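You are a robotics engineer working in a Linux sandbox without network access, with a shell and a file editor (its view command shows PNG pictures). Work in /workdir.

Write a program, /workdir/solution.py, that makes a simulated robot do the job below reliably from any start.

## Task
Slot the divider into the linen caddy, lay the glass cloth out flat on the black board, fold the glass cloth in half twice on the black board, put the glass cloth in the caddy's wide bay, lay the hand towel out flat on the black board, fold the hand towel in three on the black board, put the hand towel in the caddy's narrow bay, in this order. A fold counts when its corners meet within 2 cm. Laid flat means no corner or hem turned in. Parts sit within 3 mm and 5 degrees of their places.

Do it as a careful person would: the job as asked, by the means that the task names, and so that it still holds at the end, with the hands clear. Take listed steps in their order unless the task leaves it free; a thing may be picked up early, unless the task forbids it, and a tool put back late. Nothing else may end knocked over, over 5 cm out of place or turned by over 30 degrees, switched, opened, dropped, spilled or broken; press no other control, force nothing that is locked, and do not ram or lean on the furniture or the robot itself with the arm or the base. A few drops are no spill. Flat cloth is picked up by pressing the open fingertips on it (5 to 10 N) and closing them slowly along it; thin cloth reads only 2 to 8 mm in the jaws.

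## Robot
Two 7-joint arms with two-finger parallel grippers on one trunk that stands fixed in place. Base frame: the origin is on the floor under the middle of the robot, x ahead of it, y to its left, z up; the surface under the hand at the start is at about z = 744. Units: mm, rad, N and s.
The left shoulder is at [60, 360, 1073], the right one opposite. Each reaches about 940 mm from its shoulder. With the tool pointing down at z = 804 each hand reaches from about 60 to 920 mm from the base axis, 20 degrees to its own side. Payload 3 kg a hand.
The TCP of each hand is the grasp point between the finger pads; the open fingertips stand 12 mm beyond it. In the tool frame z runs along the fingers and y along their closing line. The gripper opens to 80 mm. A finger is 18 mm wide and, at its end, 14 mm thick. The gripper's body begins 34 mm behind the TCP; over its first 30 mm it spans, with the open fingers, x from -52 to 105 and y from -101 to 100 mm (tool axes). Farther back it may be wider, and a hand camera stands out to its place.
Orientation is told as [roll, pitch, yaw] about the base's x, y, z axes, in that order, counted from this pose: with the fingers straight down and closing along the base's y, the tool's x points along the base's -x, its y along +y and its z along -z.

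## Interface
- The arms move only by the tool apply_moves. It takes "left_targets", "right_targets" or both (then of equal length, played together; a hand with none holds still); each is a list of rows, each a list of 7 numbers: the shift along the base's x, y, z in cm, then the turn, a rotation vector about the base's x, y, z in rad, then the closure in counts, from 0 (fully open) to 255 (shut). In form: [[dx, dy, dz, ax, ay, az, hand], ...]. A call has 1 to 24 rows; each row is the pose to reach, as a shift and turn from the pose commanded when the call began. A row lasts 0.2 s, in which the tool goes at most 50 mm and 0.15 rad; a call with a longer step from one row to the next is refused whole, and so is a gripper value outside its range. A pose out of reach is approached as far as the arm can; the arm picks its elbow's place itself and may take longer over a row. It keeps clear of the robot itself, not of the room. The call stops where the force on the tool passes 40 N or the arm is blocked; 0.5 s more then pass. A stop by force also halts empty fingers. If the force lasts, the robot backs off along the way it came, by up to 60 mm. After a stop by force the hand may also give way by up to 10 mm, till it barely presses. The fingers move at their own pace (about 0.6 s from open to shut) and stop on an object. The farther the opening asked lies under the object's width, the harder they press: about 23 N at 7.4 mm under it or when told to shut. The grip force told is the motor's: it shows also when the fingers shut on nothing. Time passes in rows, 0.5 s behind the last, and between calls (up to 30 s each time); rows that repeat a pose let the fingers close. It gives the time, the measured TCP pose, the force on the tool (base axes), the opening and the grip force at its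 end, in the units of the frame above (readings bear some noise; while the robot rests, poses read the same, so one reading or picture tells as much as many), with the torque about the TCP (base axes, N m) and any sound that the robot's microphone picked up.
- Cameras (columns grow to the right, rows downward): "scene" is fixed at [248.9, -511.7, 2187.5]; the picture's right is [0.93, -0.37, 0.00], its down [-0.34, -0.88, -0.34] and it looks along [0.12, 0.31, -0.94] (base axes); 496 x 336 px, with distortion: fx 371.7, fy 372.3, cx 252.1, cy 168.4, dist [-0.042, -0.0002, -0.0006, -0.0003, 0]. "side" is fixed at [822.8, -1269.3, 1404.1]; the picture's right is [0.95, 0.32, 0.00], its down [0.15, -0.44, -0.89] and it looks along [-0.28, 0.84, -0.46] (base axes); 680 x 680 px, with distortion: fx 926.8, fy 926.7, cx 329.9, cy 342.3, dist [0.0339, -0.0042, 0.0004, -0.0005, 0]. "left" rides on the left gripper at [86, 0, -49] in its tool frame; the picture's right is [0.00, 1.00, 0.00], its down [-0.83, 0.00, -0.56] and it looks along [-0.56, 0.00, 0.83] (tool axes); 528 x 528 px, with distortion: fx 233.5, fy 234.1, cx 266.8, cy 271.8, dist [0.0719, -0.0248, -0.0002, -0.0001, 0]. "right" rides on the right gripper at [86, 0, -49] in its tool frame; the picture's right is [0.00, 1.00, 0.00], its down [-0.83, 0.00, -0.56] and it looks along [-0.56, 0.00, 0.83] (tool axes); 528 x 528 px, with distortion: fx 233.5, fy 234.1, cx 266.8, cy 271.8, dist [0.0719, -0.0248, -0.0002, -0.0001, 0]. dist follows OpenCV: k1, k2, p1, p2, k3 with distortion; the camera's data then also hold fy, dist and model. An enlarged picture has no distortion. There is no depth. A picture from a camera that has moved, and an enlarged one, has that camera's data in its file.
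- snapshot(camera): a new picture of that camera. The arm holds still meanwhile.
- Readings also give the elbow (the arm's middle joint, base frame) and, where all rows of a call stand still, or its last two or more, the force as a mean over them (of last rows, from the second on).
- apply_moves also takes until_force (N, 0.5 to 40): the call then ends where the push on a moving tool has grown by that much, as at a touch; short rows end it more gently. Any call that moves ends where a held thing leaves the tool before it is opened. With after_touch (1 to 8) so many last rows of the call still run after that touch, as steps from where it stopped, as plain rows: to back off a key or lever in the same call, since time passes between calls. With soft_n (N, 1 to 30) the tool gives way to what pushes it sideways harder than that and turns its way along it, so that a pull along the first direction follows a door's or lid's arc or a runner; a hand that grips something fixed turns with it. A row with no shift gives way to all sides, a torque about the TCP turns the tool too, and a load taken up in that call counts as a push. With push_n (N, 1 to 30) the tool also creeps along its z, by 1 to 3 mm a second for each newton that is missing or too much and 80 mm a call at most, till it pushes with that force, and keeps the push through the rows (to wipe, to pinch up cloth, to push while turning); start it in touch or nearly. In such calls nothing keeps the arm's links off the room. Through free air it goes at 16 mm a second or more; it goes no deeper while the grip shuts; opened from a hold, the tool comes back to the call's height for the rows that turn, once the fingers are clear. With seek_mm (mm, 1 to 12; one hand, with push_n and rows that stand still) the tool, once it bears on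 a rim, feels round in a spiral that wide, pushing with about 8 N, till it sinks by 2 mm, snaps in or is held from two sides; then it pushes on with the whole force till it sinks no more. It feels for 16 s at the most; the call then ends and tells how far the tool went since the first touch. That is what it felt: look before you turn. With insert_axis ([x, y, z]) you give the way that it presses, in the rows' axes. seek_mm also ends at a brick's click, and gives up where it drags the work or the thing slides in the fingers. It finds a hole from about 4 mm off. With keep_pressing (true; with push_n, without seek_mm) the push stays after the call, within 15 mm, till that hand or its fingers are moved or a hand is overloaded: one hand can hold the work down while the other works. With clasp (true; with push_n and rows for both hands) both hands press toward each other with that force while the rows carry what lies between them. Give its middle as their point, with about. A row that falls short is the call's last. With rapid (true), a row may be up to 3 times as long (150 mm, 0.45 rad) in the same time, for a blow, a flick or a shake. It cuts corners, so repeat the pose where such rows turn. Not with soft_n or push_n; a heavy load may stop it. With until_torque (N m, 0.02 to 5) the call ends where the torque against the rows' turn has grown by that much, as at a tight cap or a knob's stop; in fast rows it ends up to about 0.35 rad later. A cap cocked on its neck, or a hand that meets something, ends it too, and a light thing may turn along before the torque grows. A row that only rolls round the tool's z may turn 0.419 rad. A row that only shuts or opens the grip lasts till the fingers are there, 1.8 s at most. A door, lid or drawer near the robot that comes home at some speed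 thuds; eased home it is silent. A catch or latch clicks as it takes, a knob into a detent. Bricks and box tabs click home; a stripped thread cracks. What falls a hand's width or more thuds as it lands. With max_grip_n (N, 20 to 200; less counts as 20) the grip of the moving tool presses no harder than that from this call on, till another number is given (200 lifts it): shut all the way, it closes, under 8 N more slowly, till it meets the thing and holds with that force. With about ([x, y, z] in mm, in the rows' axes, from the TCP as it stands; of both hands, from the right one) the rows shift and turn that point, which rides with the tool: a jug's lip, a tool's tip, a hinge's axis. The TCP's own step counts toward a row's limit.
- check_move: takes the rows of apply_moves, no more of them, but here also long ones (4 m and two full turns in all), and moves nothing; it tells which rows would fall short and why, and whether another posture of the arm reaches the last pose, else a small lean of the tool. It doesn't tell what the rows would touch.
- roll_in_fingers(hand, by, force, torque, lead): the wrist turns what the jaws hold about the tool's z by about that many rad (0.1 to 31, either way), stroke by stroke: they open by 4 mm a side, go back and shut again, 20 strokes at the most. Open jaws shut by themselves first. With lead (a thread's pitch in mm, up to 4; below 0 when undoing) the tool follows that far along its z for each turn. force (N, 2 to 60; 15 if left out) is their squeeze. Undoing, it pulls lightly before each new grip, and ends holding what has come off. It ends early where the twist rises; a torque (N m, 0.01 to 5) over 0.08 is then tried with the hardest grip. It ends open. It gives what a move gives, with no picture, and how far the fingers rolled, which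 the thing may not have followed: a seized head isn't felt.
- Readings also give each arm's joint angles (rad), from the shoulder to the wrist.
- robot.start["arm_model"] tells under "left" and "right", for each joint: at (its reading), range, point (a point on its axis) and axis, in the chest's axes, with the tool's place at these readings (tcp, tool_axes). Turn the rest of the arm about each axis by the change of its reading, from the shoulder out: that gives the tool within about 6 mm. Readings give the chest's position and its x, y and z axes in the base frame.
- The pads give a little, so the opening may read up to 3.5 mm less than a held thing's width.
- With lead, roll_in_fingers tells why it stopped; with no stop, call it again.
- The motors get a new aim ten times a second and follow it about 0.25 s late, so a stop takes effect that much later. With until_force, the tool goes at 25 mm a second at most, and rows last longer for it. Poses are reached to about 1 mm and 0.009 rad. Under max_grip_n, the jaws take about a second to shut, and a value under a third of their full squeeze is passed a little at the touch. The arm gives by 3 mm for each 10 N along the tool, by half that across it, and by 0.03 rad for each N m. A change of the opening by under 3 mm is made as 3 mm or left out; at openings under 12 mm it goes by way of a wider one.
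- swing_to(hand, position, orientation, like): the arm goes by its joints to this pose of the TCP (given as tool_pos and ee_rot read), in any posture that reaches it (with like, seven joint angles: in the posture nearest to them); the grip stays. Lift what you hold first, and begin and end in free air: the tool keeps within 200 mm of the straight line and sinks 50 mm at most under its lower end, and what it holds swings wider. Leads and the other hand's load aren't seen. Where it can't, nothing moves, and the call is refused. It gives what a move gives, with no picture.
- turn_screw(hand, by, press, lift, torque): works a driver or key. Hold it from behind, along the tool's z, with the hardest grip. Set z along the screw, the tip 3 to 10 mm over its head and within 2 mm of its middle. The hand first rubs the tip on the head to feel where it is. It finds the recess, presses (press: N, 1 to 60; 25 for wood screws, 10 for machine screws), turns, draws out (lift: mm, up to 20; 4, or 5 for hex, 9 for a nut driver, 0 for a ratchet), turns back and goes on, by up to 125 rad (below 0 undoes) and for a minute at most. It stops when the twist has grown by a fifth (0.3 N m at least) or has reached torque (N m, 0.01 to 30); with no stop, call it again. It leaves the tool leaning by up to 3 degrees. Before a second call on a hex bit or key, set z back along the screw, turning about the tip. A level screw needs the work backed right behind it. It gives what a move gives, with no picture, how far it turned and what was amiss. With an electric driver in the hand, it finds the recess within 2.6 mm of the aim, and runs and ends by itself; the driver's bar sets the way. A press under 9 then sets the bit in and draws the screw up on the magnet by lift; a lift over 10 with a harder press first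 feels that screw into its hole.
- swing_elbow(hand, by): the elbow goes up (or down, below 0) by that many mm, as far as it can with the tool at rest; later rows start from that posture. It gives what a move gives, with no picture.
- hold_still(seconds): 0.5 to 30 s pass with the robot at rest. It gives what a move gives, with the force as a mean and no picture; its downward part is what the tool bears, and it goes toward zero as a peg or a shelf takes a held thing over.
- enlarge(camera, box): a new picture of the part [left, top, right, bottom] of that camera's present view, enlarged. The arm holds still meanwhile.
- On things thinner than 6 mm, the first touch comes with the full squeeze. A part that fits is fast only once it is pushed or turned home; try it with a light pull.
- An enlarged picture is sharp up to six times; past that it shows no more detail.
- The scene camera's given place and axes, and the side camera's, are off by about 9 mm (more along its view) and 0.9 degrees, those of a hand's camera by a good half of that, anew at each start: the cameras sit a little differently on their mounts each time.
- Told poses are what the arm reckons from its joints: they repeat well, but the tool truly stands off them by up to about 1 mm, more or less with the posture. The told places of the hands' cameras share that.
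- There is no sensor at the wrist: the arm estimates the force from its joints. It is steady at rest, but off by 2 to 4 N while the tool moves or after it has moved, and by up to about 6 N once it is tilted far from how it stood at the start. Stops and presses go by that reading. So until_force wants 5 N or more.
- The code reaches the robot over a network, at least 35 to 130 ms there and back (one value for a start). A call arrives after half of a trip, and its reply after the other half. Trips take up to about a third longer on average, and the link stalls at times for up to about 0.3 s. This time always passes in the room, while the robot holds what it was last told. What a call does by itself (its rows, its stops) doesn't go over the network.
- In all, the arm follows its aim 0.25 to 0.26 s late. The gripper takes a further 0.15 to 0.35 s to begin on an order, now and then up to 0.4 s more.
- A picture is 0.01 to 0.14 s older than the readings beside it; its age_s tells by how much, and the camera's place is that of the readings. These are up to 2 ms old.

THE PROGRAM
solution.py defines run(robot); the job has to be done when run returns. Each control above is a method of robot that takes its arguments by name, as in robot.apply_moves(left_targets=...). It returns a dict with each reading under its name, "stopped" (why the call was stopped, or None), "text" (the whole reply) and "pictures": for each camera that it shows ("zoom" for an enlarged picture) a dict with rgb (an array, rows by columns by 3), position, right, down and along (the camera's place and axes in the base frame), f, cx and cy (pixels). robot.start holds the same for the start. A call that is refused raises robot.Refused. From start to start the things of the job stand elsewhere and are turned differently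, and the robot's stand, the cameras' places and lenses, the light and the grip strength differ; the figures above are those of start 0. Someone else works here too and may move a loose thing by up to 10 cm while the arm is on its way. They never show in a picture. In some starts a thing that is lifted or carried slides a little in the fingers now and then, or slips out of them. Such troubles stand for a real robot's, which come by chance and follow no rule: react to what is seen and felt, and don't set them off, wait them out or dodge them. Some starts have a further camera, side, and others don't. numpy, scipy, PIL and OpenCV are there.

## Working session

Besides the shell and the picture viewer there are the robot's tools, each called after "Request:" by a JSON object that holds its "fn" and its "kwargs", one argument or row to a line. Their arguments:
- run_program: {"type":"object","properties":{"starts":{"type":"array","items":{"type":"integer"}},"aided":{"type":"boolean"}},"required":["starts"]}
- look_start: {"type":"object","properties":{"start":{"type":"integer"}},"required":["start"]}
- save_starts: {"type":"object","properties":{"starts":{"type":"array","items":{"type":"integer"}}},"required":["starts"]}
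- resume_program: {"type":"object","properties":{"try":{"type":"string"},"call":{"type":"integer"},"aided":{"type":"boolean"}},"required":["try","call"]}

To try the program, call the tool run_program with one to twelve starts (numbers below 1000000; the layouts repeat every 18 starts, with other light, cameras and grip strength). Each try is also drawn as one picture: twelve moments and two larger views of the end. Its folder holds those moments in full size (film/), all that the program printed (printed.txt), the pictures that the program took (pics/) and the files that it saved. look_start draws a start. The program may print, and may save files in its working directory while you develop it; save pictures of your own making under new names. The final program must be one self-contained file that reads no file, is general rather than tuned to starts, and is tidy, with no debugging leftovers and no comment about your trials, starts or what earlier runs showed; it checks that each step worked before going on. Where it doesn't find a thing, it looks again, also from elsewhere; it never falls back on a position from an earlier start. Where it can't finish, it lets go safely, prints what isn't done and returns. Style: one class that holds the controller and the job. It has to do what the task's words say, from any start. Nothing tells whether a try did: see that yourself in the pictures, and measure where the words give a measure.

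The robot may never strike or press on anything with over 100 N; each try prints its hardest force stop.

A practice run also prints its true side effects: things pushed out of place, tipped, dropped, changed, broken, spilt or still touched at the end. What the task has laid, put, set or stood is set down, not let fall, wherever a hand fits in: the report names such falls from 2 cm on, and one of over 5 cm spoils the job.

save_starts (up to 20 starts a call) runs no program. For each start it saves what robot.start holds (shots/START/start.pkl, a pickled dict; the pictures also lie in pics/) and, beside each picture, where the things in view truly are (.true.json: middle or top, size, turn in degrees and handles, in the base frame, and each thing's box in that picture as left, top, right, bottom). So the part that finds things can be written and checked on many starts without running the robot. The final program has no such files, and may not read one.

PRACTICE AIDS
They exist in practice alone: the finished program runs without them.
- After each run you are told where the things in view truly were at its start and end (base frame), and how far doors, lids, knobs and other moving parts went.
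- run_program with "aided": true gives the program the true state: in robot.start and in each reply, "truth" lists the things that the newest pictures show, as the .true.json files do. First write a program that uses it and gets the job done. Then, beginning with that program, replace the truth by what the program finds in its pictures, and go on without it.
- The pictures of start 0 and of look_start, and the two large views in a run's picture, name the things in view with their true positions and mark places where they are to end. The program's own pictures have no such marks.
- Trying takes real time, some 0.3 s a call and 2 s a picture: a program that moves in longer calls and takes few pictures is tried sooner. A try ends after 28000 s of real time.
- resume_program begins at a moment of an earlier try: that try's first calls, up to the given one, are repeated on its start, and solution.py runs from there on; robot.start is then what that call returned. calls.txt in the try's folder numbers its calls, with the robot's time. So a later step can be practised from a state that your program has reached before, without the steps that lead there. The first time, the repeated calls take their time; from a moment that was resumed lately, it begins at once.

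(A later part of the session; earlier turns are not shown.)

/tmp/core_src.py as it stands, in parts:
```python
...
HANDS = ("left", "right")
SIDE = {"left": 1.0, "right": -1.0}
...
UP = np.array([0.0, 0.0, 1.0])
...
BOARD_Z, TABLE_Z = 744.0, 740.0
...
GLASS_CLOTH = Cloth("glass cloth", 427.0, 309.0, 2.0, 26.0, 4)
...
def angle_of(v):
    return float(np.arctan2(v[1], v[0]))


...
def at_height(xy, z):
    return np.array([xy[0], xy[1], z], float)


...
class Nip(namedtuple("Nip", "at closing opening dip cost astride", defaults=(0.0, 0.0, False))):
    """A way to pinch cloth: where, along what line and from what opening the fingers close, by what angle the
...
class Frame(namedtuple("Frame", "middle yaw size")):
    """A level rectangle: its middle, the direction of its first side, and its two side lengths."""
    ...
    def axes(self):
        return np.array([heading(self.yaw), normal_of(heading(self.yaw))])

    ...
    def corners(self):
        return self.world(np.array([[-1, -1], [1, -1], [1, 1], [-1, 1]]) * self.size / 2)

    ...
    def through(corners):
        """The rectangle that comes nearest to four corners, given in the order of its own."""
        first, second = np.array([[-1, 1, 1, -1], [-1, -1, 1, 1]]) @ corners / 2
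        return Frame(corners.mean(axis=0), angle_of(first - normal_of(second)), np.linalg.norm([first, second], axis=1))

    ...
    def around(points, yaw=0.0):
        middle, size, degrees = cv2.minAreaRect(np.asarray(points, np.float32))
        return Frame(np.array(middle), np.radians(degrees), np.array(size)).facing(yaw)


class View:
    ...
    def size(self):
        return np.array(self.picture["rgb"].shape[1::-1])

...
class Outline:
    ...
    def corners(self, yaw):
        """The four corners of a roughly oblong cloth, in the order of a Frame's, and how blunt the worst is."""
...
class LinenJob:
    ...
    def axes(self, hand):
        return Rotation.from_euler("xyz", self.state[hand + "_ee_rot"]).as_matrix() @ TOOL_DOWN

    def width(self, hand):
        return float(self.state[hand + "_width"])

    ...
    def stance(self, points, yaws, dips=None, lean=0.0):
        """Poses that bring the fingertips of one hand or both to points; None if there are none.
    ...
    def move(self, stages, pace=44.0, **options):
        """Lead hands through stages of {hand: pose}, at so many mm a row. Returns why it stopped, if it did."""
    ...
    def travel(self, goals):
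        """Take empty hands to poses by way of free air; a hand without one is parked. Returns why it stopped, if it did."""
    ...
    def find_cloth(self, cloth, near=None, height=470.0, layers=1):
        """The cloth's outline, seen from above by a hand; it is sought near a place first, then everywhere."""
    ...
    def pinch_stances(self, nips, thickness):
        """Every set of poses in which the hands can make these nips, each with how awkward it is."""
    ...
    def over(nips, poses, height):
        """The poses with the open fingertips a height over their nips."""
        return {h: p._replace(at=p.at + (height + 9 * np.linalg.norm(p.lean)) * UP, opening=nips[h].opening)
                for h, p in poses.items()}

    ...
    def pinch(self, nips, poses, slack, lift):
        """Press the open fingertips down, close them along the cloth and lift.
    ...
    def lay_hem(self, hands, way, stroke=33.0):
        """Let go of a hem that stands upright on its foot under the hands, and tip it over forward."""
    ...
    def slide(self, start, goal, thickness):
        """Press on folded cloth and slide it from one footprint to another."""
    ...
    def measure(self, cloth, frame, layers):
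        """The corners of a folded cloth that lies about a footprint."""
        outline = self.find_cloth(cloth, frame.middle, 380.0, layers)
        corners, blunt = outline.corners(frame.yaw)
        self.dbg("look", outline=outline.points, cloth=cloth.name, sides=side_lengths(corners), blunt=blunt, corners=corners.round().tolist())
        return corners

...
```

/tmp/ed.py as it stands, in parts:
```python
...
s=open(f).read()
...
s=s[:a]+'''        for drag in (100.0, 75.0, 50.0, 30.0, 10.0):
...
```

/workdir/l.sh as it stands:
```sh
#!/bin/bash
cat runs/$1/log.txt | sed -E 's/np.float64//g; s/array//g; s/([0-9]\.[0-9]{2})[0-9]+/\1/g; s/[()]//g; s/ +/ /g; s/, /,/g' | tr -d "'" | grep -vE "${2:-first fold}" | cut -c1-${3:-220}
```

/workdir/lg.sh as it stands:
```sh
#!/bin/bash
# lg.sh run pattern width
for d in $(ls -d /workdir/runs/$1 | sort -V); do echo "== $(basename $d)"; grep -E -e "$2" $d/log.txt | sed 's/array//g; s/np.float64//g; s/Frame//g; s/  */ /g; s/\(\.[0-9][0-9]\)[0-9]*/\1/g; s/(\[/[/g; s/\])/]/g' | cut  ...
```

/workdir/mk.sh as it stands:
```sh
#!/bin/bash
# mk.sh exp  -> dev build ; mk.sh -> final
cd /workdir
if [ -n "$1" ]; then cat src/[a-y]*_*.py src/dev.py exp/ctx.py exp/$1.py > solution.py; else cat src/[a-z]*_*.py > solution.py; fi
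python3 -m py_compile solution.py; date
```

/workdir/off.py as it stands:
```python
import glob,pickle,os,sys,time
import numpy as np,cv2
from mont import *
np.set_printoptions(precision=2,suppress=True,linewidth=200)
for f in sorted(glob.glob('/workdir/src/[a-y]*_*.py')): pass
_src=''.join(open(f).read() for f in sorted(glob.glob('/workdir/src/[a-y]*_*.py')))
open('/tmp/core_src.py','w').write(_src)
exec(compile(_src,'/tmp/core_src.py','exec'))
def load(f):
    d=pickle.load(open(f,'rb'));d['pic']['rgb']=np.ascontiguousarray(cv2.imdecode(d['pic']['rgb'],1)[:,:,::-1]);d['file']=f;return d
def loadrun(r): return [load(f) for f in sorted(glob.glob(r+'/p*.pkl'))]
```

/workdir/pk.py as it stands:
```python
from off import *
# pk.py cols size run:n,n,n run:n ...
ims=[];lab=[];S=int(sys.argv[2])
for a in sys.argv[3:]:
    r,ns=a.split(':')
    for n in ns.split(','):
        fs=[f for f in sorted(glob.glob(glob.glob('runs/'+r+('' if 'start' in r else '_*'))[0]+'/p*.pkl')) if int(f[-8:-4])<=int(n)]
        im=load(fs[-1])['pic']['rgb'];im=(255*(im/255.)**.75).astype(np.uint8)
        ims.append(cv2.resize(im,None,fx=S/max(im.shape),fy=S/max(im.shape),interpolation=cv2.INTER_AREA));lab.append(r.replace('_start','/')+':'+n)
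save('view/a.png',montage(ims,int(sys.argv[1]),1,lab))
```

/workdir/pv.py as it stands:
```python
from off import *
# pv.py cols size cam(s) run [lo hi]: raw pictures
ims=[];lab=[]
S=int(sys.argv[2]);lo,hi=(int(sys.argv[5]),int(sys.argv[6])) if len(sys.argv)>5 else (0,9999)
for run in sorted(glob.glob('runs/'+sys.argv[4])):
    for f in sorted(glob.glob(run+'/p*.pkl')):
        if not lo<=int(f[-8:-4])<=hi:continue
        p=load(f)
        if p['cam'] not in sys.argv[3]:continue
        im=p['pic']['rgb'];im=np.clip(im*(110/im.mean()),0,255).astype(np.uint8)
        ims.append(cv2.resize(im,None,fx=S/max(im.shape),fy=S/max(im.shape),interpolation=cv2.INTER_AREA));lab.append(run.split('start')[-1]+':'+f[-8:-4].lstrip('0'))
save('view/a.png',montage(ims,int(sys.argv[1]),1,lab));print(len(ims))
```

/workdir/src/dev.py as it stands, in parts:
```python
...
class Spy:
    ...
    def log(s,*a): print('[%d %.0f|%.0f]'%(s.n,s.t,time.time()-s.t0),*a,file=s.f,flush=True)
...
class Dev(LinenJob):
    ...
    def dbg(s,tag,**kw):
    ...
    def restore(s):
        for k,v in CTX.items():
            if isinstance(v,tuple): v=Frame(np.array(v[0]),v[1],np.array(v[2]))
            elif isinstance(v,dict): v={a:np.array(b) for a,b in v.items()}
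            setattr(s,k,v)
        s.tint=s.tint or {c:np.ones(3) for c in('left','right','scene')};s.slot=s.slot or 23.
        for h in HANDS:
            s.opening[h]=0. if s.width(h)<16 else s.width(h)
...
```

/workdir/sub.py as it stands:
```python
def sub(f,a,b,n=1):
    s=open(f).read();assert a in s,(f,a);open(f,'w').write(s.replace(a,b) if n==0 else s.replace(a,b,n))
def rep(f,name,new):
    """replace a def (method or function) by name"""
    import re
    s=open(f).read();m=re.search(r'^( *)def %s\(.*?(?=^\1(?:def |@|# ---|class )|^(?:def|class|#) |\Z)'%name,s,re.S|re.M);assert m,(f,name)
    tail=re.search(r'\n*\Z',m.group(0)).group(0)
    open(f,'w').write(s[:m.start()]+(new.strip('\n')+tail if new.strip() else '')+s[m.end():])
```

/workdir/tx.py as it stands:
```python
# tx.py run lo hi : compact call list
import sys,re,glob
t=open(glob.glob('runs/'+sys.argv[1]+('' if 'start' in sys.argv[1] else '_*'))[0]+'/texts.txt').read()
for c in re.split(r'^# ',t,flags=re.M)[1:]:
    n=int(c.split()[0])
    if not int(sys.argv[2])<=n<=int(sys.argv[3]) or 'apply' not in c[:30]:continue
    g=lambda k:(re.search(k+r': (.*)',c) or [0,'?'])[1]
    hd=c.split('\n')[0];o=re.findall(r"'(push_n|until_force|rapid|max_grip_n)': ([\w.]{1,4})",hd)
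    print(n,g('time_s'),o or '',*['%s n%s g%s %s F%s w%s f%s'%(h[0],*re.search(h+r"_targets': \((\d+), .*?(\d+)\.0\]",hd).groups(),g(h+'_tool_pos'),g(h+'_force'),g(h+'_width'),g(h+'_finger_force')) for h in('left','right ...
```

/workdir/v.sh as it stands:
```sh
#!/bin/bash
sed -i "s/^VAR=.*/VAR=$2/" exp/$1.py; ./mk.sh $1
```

Request:
{"fn": "resume_program", "kwargs": {
  "try": "022_start27",
  "call": 137,
  "aided": true
}}

```text
start 27: the program ran to its end; ended at 346 s after 83 calls; force stops 1, the hardest at 40 N; side effects: none; picture: runs/045_start27/film.png
truly, at the start (base frame, mm): divider middle [741.0, -730.0, 766.0], turned 18.0 degrees; glass cloth middle [471.0, 39.0, 774.0], its own corners [[492.0, 18.0, 741.0], [493.0, -76.0, 757.0], [534.0, 0.0, 755.0], [405.0, 177.0, 741.0]], 16% lying open; black board top [575.0, -322.0, 744.0], turned -90.0 degrees; caddy's wide bay top [480.0, -836.0, 746.0], turned -90.0 degrees; hand towel middle [689.0, 56.0, 761.0], its own corners [[715.0, 52.0, 743.0], [744.0, -43.0, 765.0], [772.0, 33.0, 761.0], [710.0, 181.0, 746.0]], 31% lying open; caddy's narrow bay top [480.0, -651.0, 746.0], turned -90.0 degrees; linen caddy middle [480.0, -755.0, 767.0], turned -90.0 degrees
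truly, at the end (base frame, mm): divider middle [479.0, -733.0, 772.0], turned 90.0 degrees; glass cloth middle [454.0, -824.0, 758.0], its own corners [[342.0, -905.0, 747.0], [339.0, -908.0, 748.0], [488.0, -792.0, 747.0], [338.0, -903.0, 747.0]], 25% lying open; black board top [575.0, -322.0, 744.0], turned -90.0 degrees; caddy's wide bay top [478.0, -836.0, 746.0], turned -90.0 degrees; hand towel middle [689.0, 56.0, 761.0], its own corners [[715.0, 52.0, 743.0], [744.0, -43.0, 765.0], [772.0, 33.0, 761.0], [710.0, 181.0, 746.0]], 31% lying open; caddy's narrow bay top [478.0, -651.0, 746.0], turned -90.0 degrees; linen caddy middle [478.0, -755.0, 767.0], turned -90.0 degrees
```

```bash
cd /workdir && ./l.sh '045*' 'first fold|hover|pair|lifted' && python3 pv.py 6 270 side,left,right '045*' 14 200
```

```text
[7 253|10] flat? [2.6 2.4 0.7 6.7] -9.18 3.14 7.11 1.03 -0.70
[7 253|10] DBG look {} [[813,-419,748],[733,-127,754],[314,-227,746],[399,-531,747]] 1.0
[12 263|25] pinched [left,True,4.92,1.8,42.0,7.4,right,True,1.60,1.8,42.2,6.6]
[16 267|38] DBG fold top {seen: [[-5.0,-1.5],[-5.0,-4.0]],far: {left: [ 326.5,-223. ,746. ],right: [ 411.6,-527. ,746. ]},way: [-1. ,-0.3],across: [-0.3,1. ]} [[613,-472,946],[531,-180,945],[333,-223,746],[421,-527,747]]
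[19 270|47] DBG fold top {seen: [[-2.0,2.0],[-3.0,-15.0]],far: {left: [ 332. ,-224.3,746. ],right: [ 417.2,-528.3,746. ]},way: [-1. ,-0.3],across: [-0.3,1. ]} [[463,-515,791],[380,-223,789],[333,-223,746],[421,-527,747]]
[20 271|49] DBG fold down {at: [[ 370.2,-233.4,764.1],[ 449.7,-513.8,764.1]],way: [-1. ,-0.3],w: [1.8,1.8]} [[453,-524,776],[370,-232,775],[335,-225,746],[421,-527,747]] 0.51
[24 272|57] DBG tilted {} [[442,-528,772],[359,-235,771],[330,-227,746],[420,-529,747]] 0.52
[26 274|66] DBG opened {} [[433,-520,772],[356,-235,772],[328,-226,746],[420,-529,747]] 0.51
[28 276|71] DBG stroked {} [[421,-528,748],[333,-237,753],[328,-226,746],[420,-529,747]] 0.51
[33 280|81] DBG look {sides: [210.6,318.4,213.4,319.3],blunt: 2.54} [[421,-528,749],[333,-237,754],[328,-226,746],[420,-529,747]] 0.51
[33 280|81] misses [7.3 1.9] [214.3 318.9] [210.6 318.4 213.4 319.3]
[38 289|102] pinched [left,True,1.91,3.8,42.0,7.3,right,True,2.51,1.8,41.7,5.0]
[42 293|122] DBG fold top {seen: [[-3.0,6.0],[-5.0,-1.0]],far: {left: [ 583.6,-325.6,749.1],right: [ 379.6,-388.2,749.1]},way: [ 0.3,-1. ],across: [1. ,0.3]} [[377,-378,748],[338,-224,912],[440,-101,745],[378,-380,747]] 
[45 296|137] DBG fold top {seen: [[-1.0,4.0],[0.0,-3.0]],far: {left: [ 585.1,-322. ,749.1],right: [ 380.6,-382.7,749.1]},way: [ 0.3,-1. ],across: [1. ,0.3]} [[377,-379,748],[371,-324,805],[456,-119,746],[378,-380,747]] 0
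[46 297|142] DBG fold down {at: [[ 554.7,-282.6,771.8],[ 385.5,-334. ,770.9]],way: [ 0.3,-1. ],w: [3.8,1.8]} [[377,-378,748],[377,-337,791],[465,-130,746],[378,-380,747]] 0.3
[49 298|151] DBG tilted {} [[375,-380,747],[380,-349,788],[475,-139,746],[377,-382,747]] 0.3
[51 300|157] DBG opened {} [[376,-381,748],[388,-354,796],[477,-139,746],[378,-383,747]] 0.3
[53 301|168] DBG stroked {} [[376,-381,747],[393,-375,783],[484,-145,746],[378,-383,747]] 0.29
[58 307|188] DBG look {sides: [149.9,212. ,149.9,217.8],blunt: 5.04} [[376,-381,748],[382,-389,745],[484,-145,746],[378,-383,747]] 0.3
[58 307|188] misses [19.1 19.1] [159.4 213.6] [149.9 212. 149.9 217.8]
[60 310|193] caddy Framemiddle=[ 478.1,-755.3],yaw=-0.00,size=[306.,374.] [[25,25],[20,20]]
[63 312|200] DBG look {sides: [217.6,150.8,212. ,149.5],blunt: 5.2} [[376,-381,748],[382,-389,745],[484,-145,746],[378,-383,747]] 0.3
[67 320|220] pinched [right,True,2.51,4.9,42.3,8.6]
[69 321|228] DBG peeled {lying: 95,w: 4.9} [[382,-364,804],[379,-370,800],[469,-150,746],[382,-367,801]] 0.25
[72 329|272] DBG carry {w: 4.9,shift: [-0.1,-1. ],support: [[15,16],[10,0]]} [[520,-896,1005],[521,-902,1003],[504,-787,805],[516,-897,1004]] 0.09
[74 335|303] DBG carry {z: 753.1,f: [-1. ,-0.4,1.3]} [[342,-894,754],[339,-898,750],[488,-792,747],[338,-893,751]] 0.24
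[76 338|317] DBG carry {z: 753.1,f: [-3.5,0.9,-2.3]} [[344,-899,748],[342,-901,747],[488,-792,747],[340,-895,747]] 0.24
[79 341|325] caddy Framemiddle=[ 477.8,-754.8],yaw=-0.00,size=[306.,374.] [[25,25],[20,20]]
[81 343|329] DBG stowed {over: -10.44,size: [195.2,151.7],was: [214.8,150.1],area: 0.6} [[342,-905,747],[339,-908,748],[488,-792,747],[338,-903,747]] 0.25
[81 343|329] TROUBLE the glass cloth doesnt lie folded in its bay
[83 346|333] EXC Traceback most recent call last:
 File "solution.py",line 1945,in run
 try: j.main
 ~~~~~~^^
 File "solution.py",line 1970,in main
 if VAR%10==0: return s.put_awayc,[]
 ~~~~~~~~~~^^^^^^
 File "solution.py",line 1926,in put_away
 def put_aways,c,d: s.cur=c.name;return super.put_awayc,d
 ~~~~~~~~~~~~~~~~^^^^^
 File "solution.py",line 1867,in put_away
 raise Trouble"the %s has been tried %d times" % cloth.name,attempt + 1
<run_path>.Trouble: the glass cloth has been tried 1 times

[83 346|333] END
33
```

View /workdir/view/a.png

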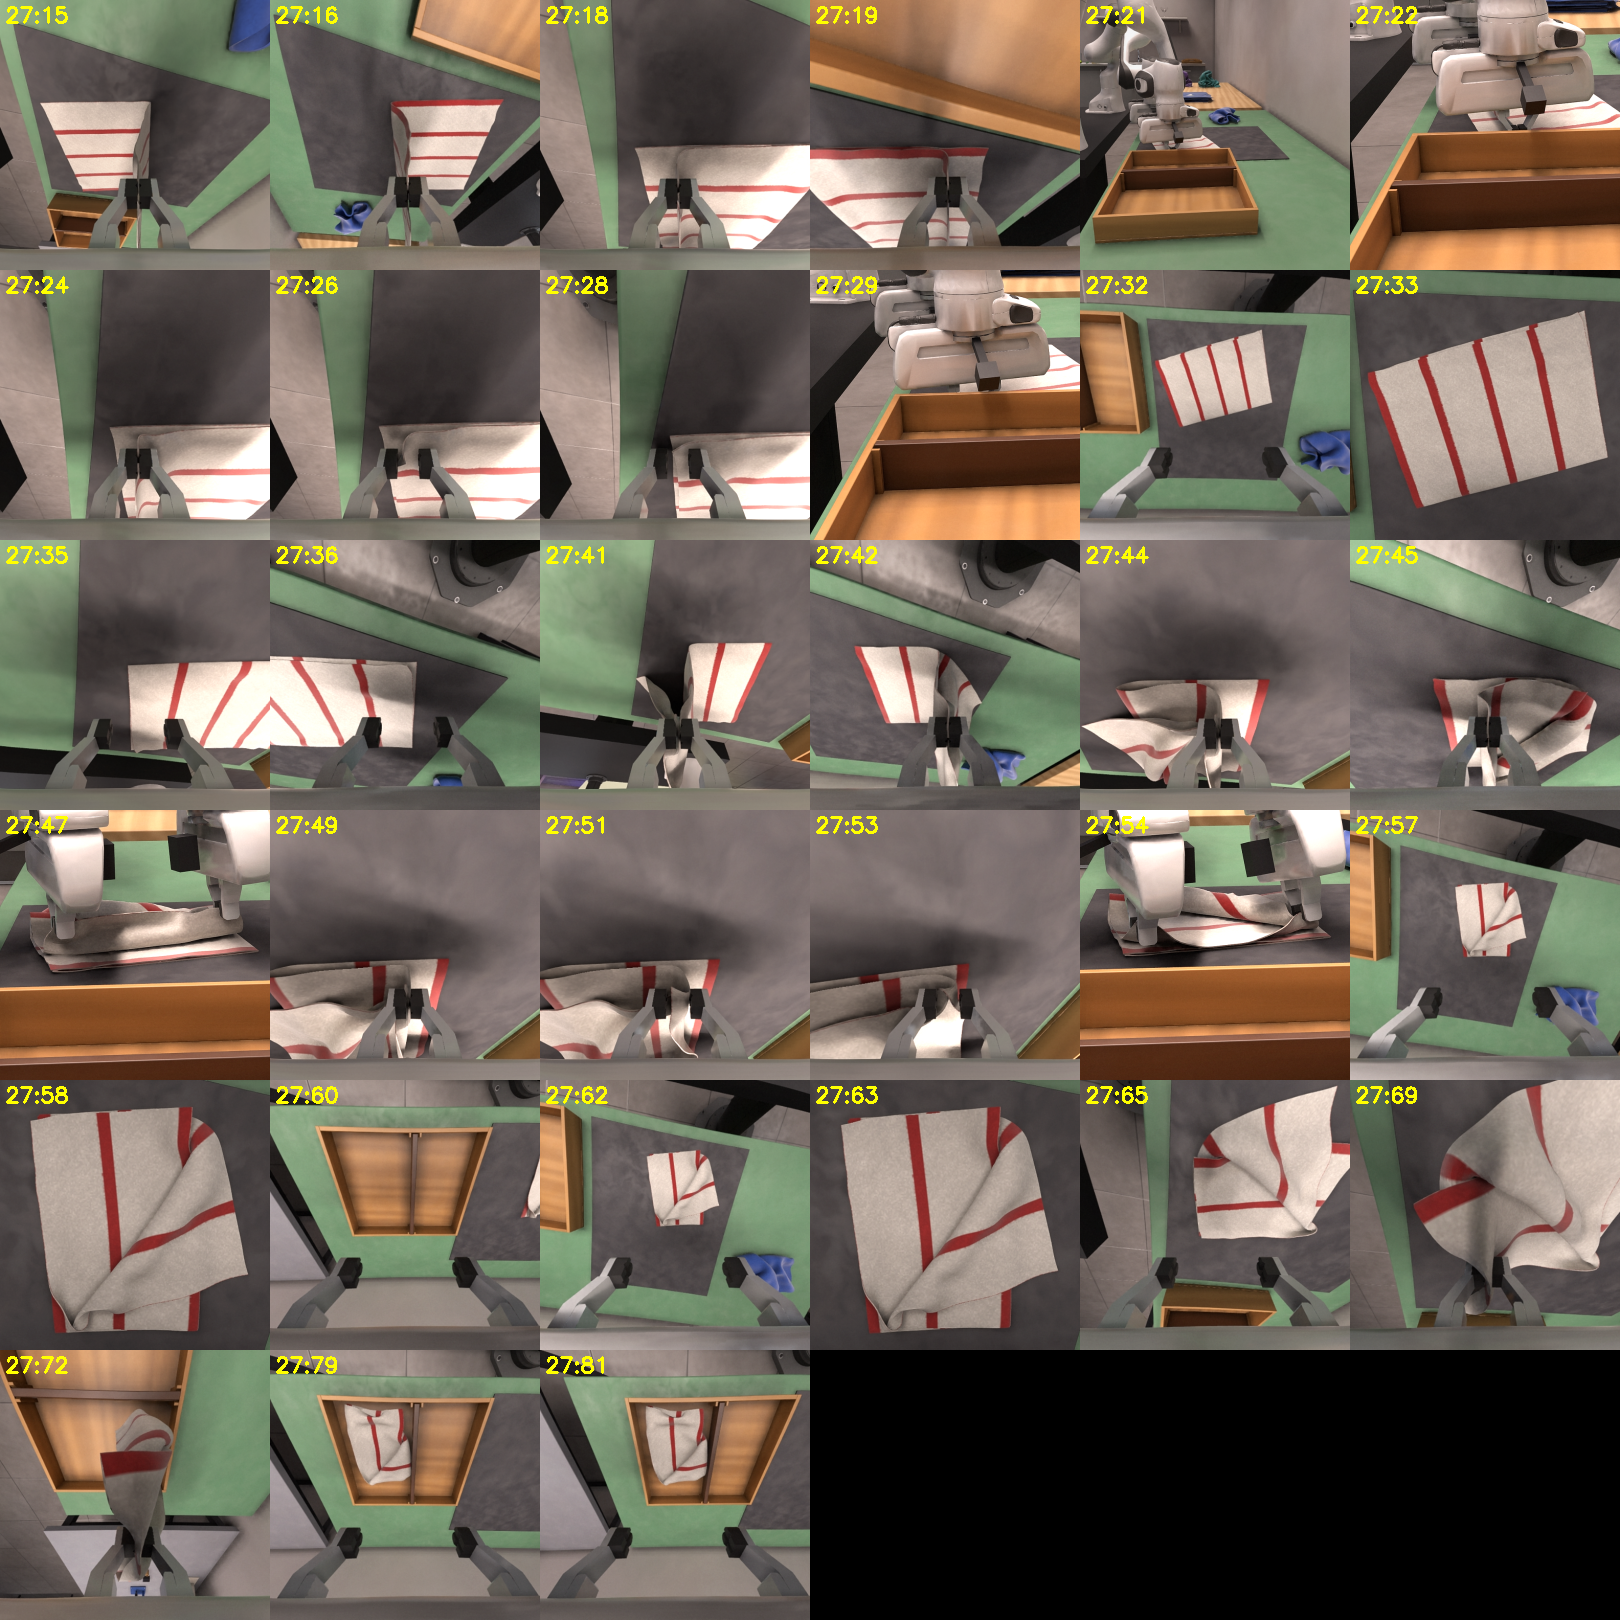

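```bash
cd /workdir && python3 tx.py 045 36 40 | cut -c1-260; ./lg.sh '02[5-9]*' 'pinched|lifted' 200
```

```text
37 286.2  l n3 g108 [518.5, -177.1, 764.7] F[0.0, -0.2, 0.6] w45.8 f0.1 r n3 g108 [351.3, -229.5, 764.3] F[-1.0, -1.0, -1.1] w45.8 f0.1 
38 289.4 [('push_n', '7.0')] l n6 g255 [518.7, -178.8, 757.9] F[-0.3, -1.8, 7.3] w3.8 f42.0 r n6 g255 [351.8, -229.4, 758.5] F[0.6, -0.6, 5.0] w1.8 f41.7 
39 290.2  l n1 g255 [520.9, -184.1, 780.4] F[-0.4, -0.8, -0.8] w3.8 f42.4 r n1 g255 [353.4, -238.0, 783.0] F[-1.6, 0.3, -1.8] w1.8 f41.9 
40 292.6  l n9 g255 [515.9, -170.3, 903.9] F[-1.6, 0.5, -0.5] w3.8 f42.4 r n9 g255 [346.6, -221.4, 903.3] F[-2.5, 0.9, 0.6] w1.8 f41.8 
== 025_start27
[8 258|23] pinched [('left', True, (4.43), 1.8, 42.0, (7.6)), ('right', True, (1.40), 1.8, 42.6, (7.2))]
[9 259|25] lifted [1.8, 1.8]
== 026_start27
[8 258|18] pinched [('left', True, (4.62), 1.8, 42.0, (6.9)), ('right', True, (1.50), 1.8, 42.1, (7.1))]
[9 259|20] lifted [1.8, 1.8]
[30 287|84] pinched [('left', True, (3.91), 2.4, 42.0, (7.7)), ('right', True, (3.11), 3.1, 42.3, (-0.3))]
[31 288|87] lifted [2.4, 3.1]
== 027_start27
[8 257|15] pinched [('left', True, (1.80), 1.8, 42.0, (7.2)), ('right', True, (3.33), 2.1, 42.1, (9.3))]
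[9 258|18] lifted [1.8, 2.1]
[34 295|137] pinched [('left', True, (5.21), 2.4, 41.6, (6.8)), ('right', True, (2.31), 2.1, 42.2, (11.2))]
[35 296|145] lifted [2.4, 2.1]
== 028_start27
[8 258|31] pinched [('left', True, (4.50), 1.4, 41.6, (7.2)), ('right', True, (1.30), 1.8, 42.7, (7.6))]
[9 259|35] lifted [1.4, 1.8]
[29 285|121] pinched [('left', True, (10.52), 2.4, 41.8, (11.1)), ('right', True, (2.71), 2.4, 41.8, (2.7))]
[30 287|127] lifted [2.4, 2.4]
== 029_start27
[8 257|14] pinched [('left', True, (1.60), 2.1, 41.9, (6.9)), ('right', True, (3.43), 1.8, 41.8, (7.7))]
[9 257|16] lifted [2.1, 1.8]
[30 287|78] pinched [('left', True, (2.41), 2.4, 41.6, (6.8)), ('right', True, (2.41), 2.4, 41.3, (11.5))]
[31 288|80] lifted [2.4, 2.4]
```

```bash
cd /workdir && cat > exp/e22.py <<'EOF'
VAR=0
class Exp(Dev):
    sidepics=('up','touch','down');fine=False
    def main(s):
        global PINCH_PUSH
        s.restore();c=GLASS_CLOTH;s.cur=c.name
        op,PINCH_PUSH,inset,drag,off=[(70,7,25,50,0),(56,7,22,50,0),(70,7,25,50,8),(80,6,25,30,-8),(44,7,22,50,0)][VAR]
        o=s.find_cloth(c,s.board.middle,380.,2);P=Frame.around(o.points);P=Frame.through(o.corners(P.yaw+np.pi/2*np.argmax(P.size))[0]);s.dbg('look',size=P.size)
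        across=P.axes[1]*np.sign(np.cos(angle_of(P.axes[1])-1.25));way=P.axes[0]*np.sign(P.axes[0]@(np.array([550,0])-P.middle))
        nips={h:Nip(P.middle+off*way+SIDE[h]*(P.size[1]/2-inset)*across,way,op) for h in HANDS}
        cost,poses=min(s.pinch_stances(nips,4.),key=lambda o:o[0]);yaws={h:poses[h].yaw for h in HANDS};s.log('cost',cost)
        s.travel(s.over(nips,poses,70))
        if not s.pinch(nips,poses,4.,30*UP): return
        S=lambda a,z:s.stance({h:at_height(nips[h].at+a*way,BOARD_Z+z) for h in HANDS},yaws)
        drop=P.size[0]/2-op/2
        s.move([S(0,drop+15)],25.);s.robot.snapshot(camera='right');s.dbg('up',w=[s.width(h) for h in HANDS])
        s.move([S(20,drop),S(20+drag,drop-35)],25.);s.robot.snapshot(camera='right');s.dbg('touch')
        s.move([S(drag+drop-20,50),S(drag+drop+15,22)],25.);s.robot.snapshot(camera='right');s.dbg('down',w=[s.width(h) for h in HANDS])
        s.lay_hem(HANDS,way)
        s.measure(c,Frame(P.middle+way*(drag+70),P.yaw,P.size),4)
EOF
./v.sh e22 0
```

```text
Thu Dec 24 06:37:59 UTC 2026
```

Request:
{"fn": "resume_program", "kwargs": {
  "try": "045_start27",
  "call": 170,
  "aided": true
}}

```text
start 27: the program ran to its end; ended at 283 s after 3 calls; force stops 0; side effects: none; picture: runs/046_start27/film.png
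truly, at the start (base frame, mm): divider middle [741.0, -730.0, 766.0], turned 18.0 degrees; glass cloth middle [471.0, 39.0, 774.0], its own corners [[492.0, 18.0, 741.0], [493.0, -76.0, 757.0], [534.0, 0.0, 755.0], [405.0, 177.0, 741.0]], 16% lying open; black board top [575.0, -322.0, 744.0], turned -90.0 degrees; caddy's wide bay top [480.0, -836.0, 746.0], turned -90.0 degrees; hand towel middle [689.0, 56.0, 761.0], its own corners [[715.0, 52.0, 743.0], [744.0, -43.0, 765.0], [772.0, 33.0, 761.0], [710.0, 181.0, 746.0]], 31% lying open; caddy's narrow bay top [480.0, -651.0, 746.0], turned -90.0 degrees; linen caddy middle [480.0, -755.0, 767.0], turned -90.0 degrees
truly, at the end (base frame, mm): divider middle [479.0, -733.0, 772.0], turned 90.0 degrees; glass cloth middle [475.0, -349.0, 746.0], its own corners [[421.0, -528.0, 749.0], [333.0, -237.0, 754.0], [328.0, -226.0, 746.0], [420.0, -529.0, 747.0]], 51% lying open; black board top [575.0, -322.0, 744.0], turned -90.0 degrees; caddy's wide bay top [478.0, -836.0, 746.0], turned -90.0 degrees; hand towel middle [689.0, 56.0, 761.0], its own corners [[715.0, 52.0, 743.0], [744.0, -43.0, 765.0], [772.0, 33.0, 761.0], [710.0, 181.0, 746.0]], 31% lying open; caddy's narrow bay top [478.0, -651.0, 746.0], turned -90.0 degrees
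```

```bash
cd /workdir && ./l.sh '046*' && python3 pv.py 4 400 side,left,right '046*' 6 200
```

```text
[3 282|4] DBG look {size: [318.8,213.8]} [[421,-528,749],[333,-237,754],[328,-226,746],[420,-529,747]] 0.51
[3 282|4] EXC Traceback most recent call last:
 File "solution.py",line 1945,in run
 try: j.main
 ~~~~~~^^
 File "solution.py",line 1966,in main
 cost,poses=mins.pinch_stancesnips,4.,key=lambda o:o[0];yaws={h:poses[h].yaw for h in HANDS};s.logcost,cost
 ~~~^^^^^^^^^^^^^^^^^^^^^^^^^^^^^^^^^^^^^^^^^^^^
ValueError: min iterable argument is empty

[3 282|4] ENDTraceback (most recent call last):
  File "/workdir/pv.py", line 12, in <module>
    save('view/a.png',montage(ims,int(sys.argv[1]),1,lab));print(len(ims))
                      ~~~~~~~^^^^^^^^^^^^^^^^^^^^^^^^^^^^
  File "/workdir/mont.py", line 3, in montage
    h=max(i.shape[0] for i in ims);w=max(i.shape[1] for i in ims)
ValueError: max() iterable argument is empty
```

View /workdir/view/a.png

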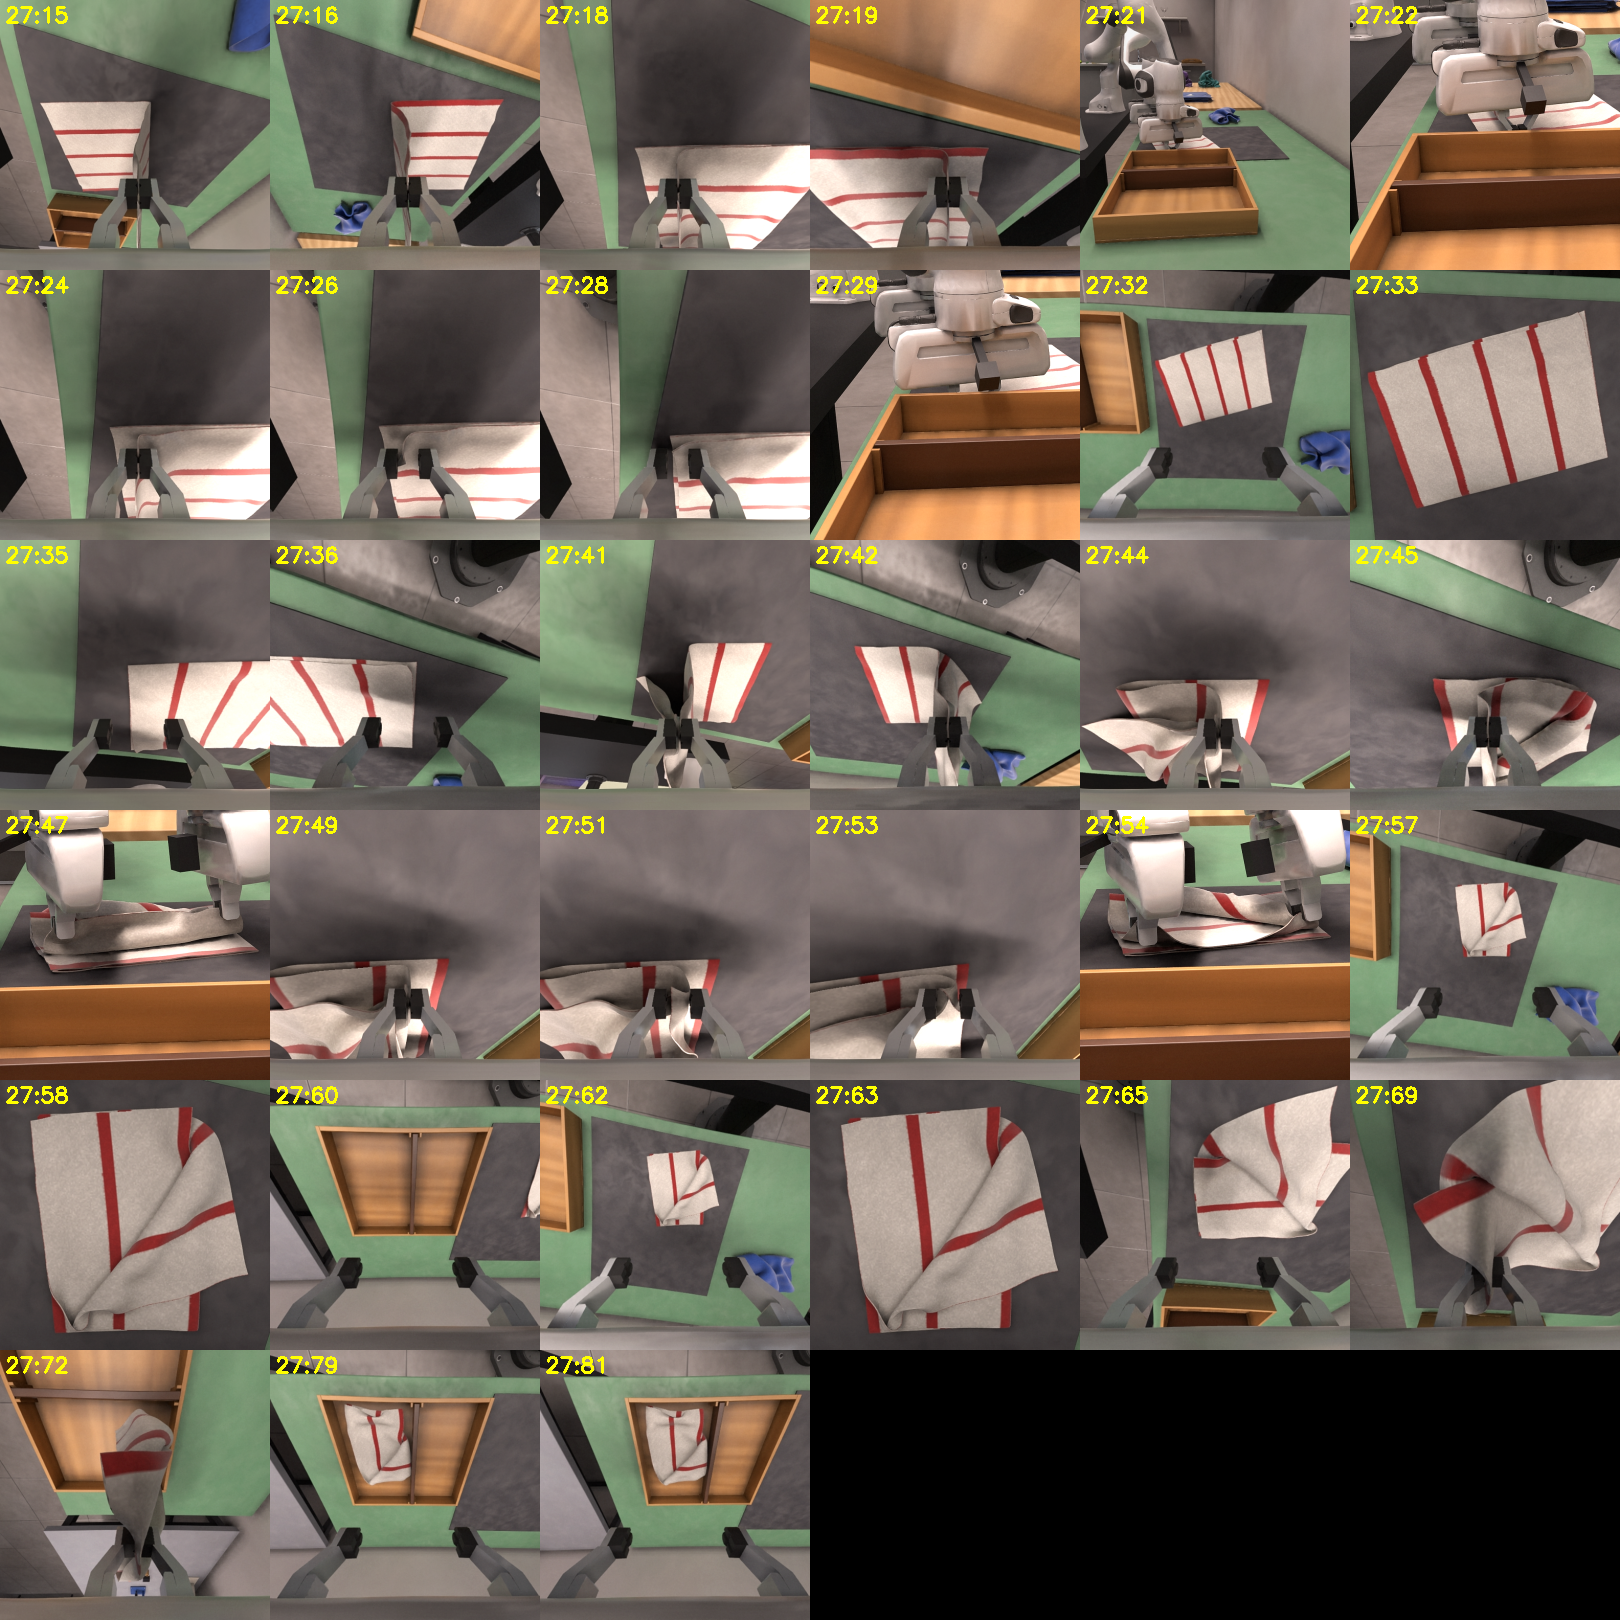

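```bash
cd /workdir && sed -i '1a import os\nif os.path.exists("view/a.png"): os.remove("view/a.png")' pv.py pk.py ov.py && cat > /tmp/p.py <<'EOF'
from sub import *
sub('exp/e22.py',"        across=","        Q=Frame(np.array([500.,-290]),P.yaw+.7,P.size);s.slide(P,Q,3.);P=Frame.through(s.measure(c,Q,2));s.log(P,Q)\n        across=")
sub('exp/e22.py',"(np.array([550,0])-P.middle)","np.array([1,0.])")
sub('exp/e22.py',"nips[h].at+a*way,","nips[h].at+(a-90)*way,")
sub('exp/e22.py',"[S(0,drop+15)]","[S(80,drop+15),S(0,drop+15)]")
EOF
PYTHONPATH=. python3 /tmp/p.py && echo APPLIED && ./v.sh e22 0
```

```text
APPLIED
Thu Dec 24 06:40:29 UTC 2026
```

Request:
{"fn": "resume_program", "kwargs": {
  "try": "045_start27",
  "call": 170,
  "aided": true
}}

```text
start 27: the program ran to its end; ended at 327 s after 35 calls; force stops 0; side effects: none; picture: runs/047_start27/film.png
truly, at the start (base frame, mm): divider middle [741.0, -730.0, 766.0], turned 18.0 degrees; glass cloth middle [471.0, 39.0, 774.0], its own corners [[492.0, 18.0, 741.0], [493.0, -76.0, 757.0], [534.0, 0.0, 755.0], [405.0, 177.0, 741.0]], 16% lying open; black board top [575.0, -322.0, 744.0], turned -90.0 degrees; caddy's wide bay top [480.0, -836.0, 746.0], turned -90.0 degrees; hand towel middle [689.0, 56.0, 761.0], its own corners [[715.0, 52.0, 743.0], [744.0, -43.0, 765.0], [772.0, 33.0, 761.0], [710.0, 181.0, 746.0]], 31% lying open; caddy's narrow bay top [480.0, -651.0, 746.0], turned -90.0 degrees; linen caddy middle [480.0, -755.0, 767.0], turned -90.0 degrees
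truly, at the end (base frame, mm): divider middle [479.0, -733.0, 772.0], turned 90.0 degrees; glass cloth middle [546.0, -329.0, 748.0], its own corners [[433.0, -373.0, 746.0], [422.0, -360.0, 756.0], [417.0, -361.0, 746.0], [426.0, -366.0, 745.0]], 26% lying open; black board top [575.0, -322.0, 744.0], turned -90.0 degrees; caddy's wide bay top [478.0, -836.0, 746.0], turned -90.0 degrees; hand towel middle [689.0, 56.0, 761.0], its own corners [[715.0, 52.0, 743.0], [744.0, -43.0, 765.0], [772.0, 33.0, 761.0], [710.0, 181.0, 746.0]], 31% lying open; caddy's narrow bay top [478.0, -651.0, 746.0], turned -90.0 degrees
```

```bash
cd /workdir && ./l.sh '047*' && python3 pv.py 4 400 side,left,right '047*' 11 200
```

```text
[3 282|5] DBG look {size: [318.6,213.8]} [[421,-528,749],[333,-237,754],[328,-226,746],[420,-529,747]] 0.51
[7 289|17] slid [ 500.6 -290.5 746.2] [-1.3 -5.4 8.2]
[13 294|28] DBG look {sides: [317.3,211.5,316.8,213.8],blunt: 2.81} [[559,-471,749],[318,-289,754],[308,-283,746],[559,-472,747]] 0.51
[13 294|28] Framemiddle=[ 500.8,-291.9],yaw=2.49,size=[317. ,212.6] Framemiddle=[ 500.,-290.],yaw=2.57,size=[318.6,213.8]
[13 294|28] cost 0.0
[16 308|71] pinched [left,False,2.40,3.8,41.9,6.4,right,False,2.70,4.5,12.6,6.9]
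[17 309|77] lifted [3.8,4.2]
[19 311|98] DBG up {w: [3.8,4.2]} [[377,-334,759],[342,-309,772],[350,-317,756],[372,-331,757]] 0.07
[23 313|118] DBG touch {} [[387,-344,745],[367,-329,752],[368,-330,745],[379,-337,745]] 0.13
[26 315|139] DBG down {w: [3.8,4.2]} [[433,-373,746],[422,-360,756],[417,-361,747],[427,-366,745]] 0.22
[34 323|166] untwist left 283.56 [-2.52,1.17,2.1,2.43,-0.92,1.56,0.02]
[35 327|169] untwisted [-1.19,-0.50,0.40,2.51,0.22,1.10,-0.93]
[35 327|170] DBG look {sides: [159. ,210.4,158.1,213.5],blunt: 3.23} [[433,-373,746],[422,-360,756],[417,-361,746],[426,-366,745]] 0.26
[35 327|170] END
11
```

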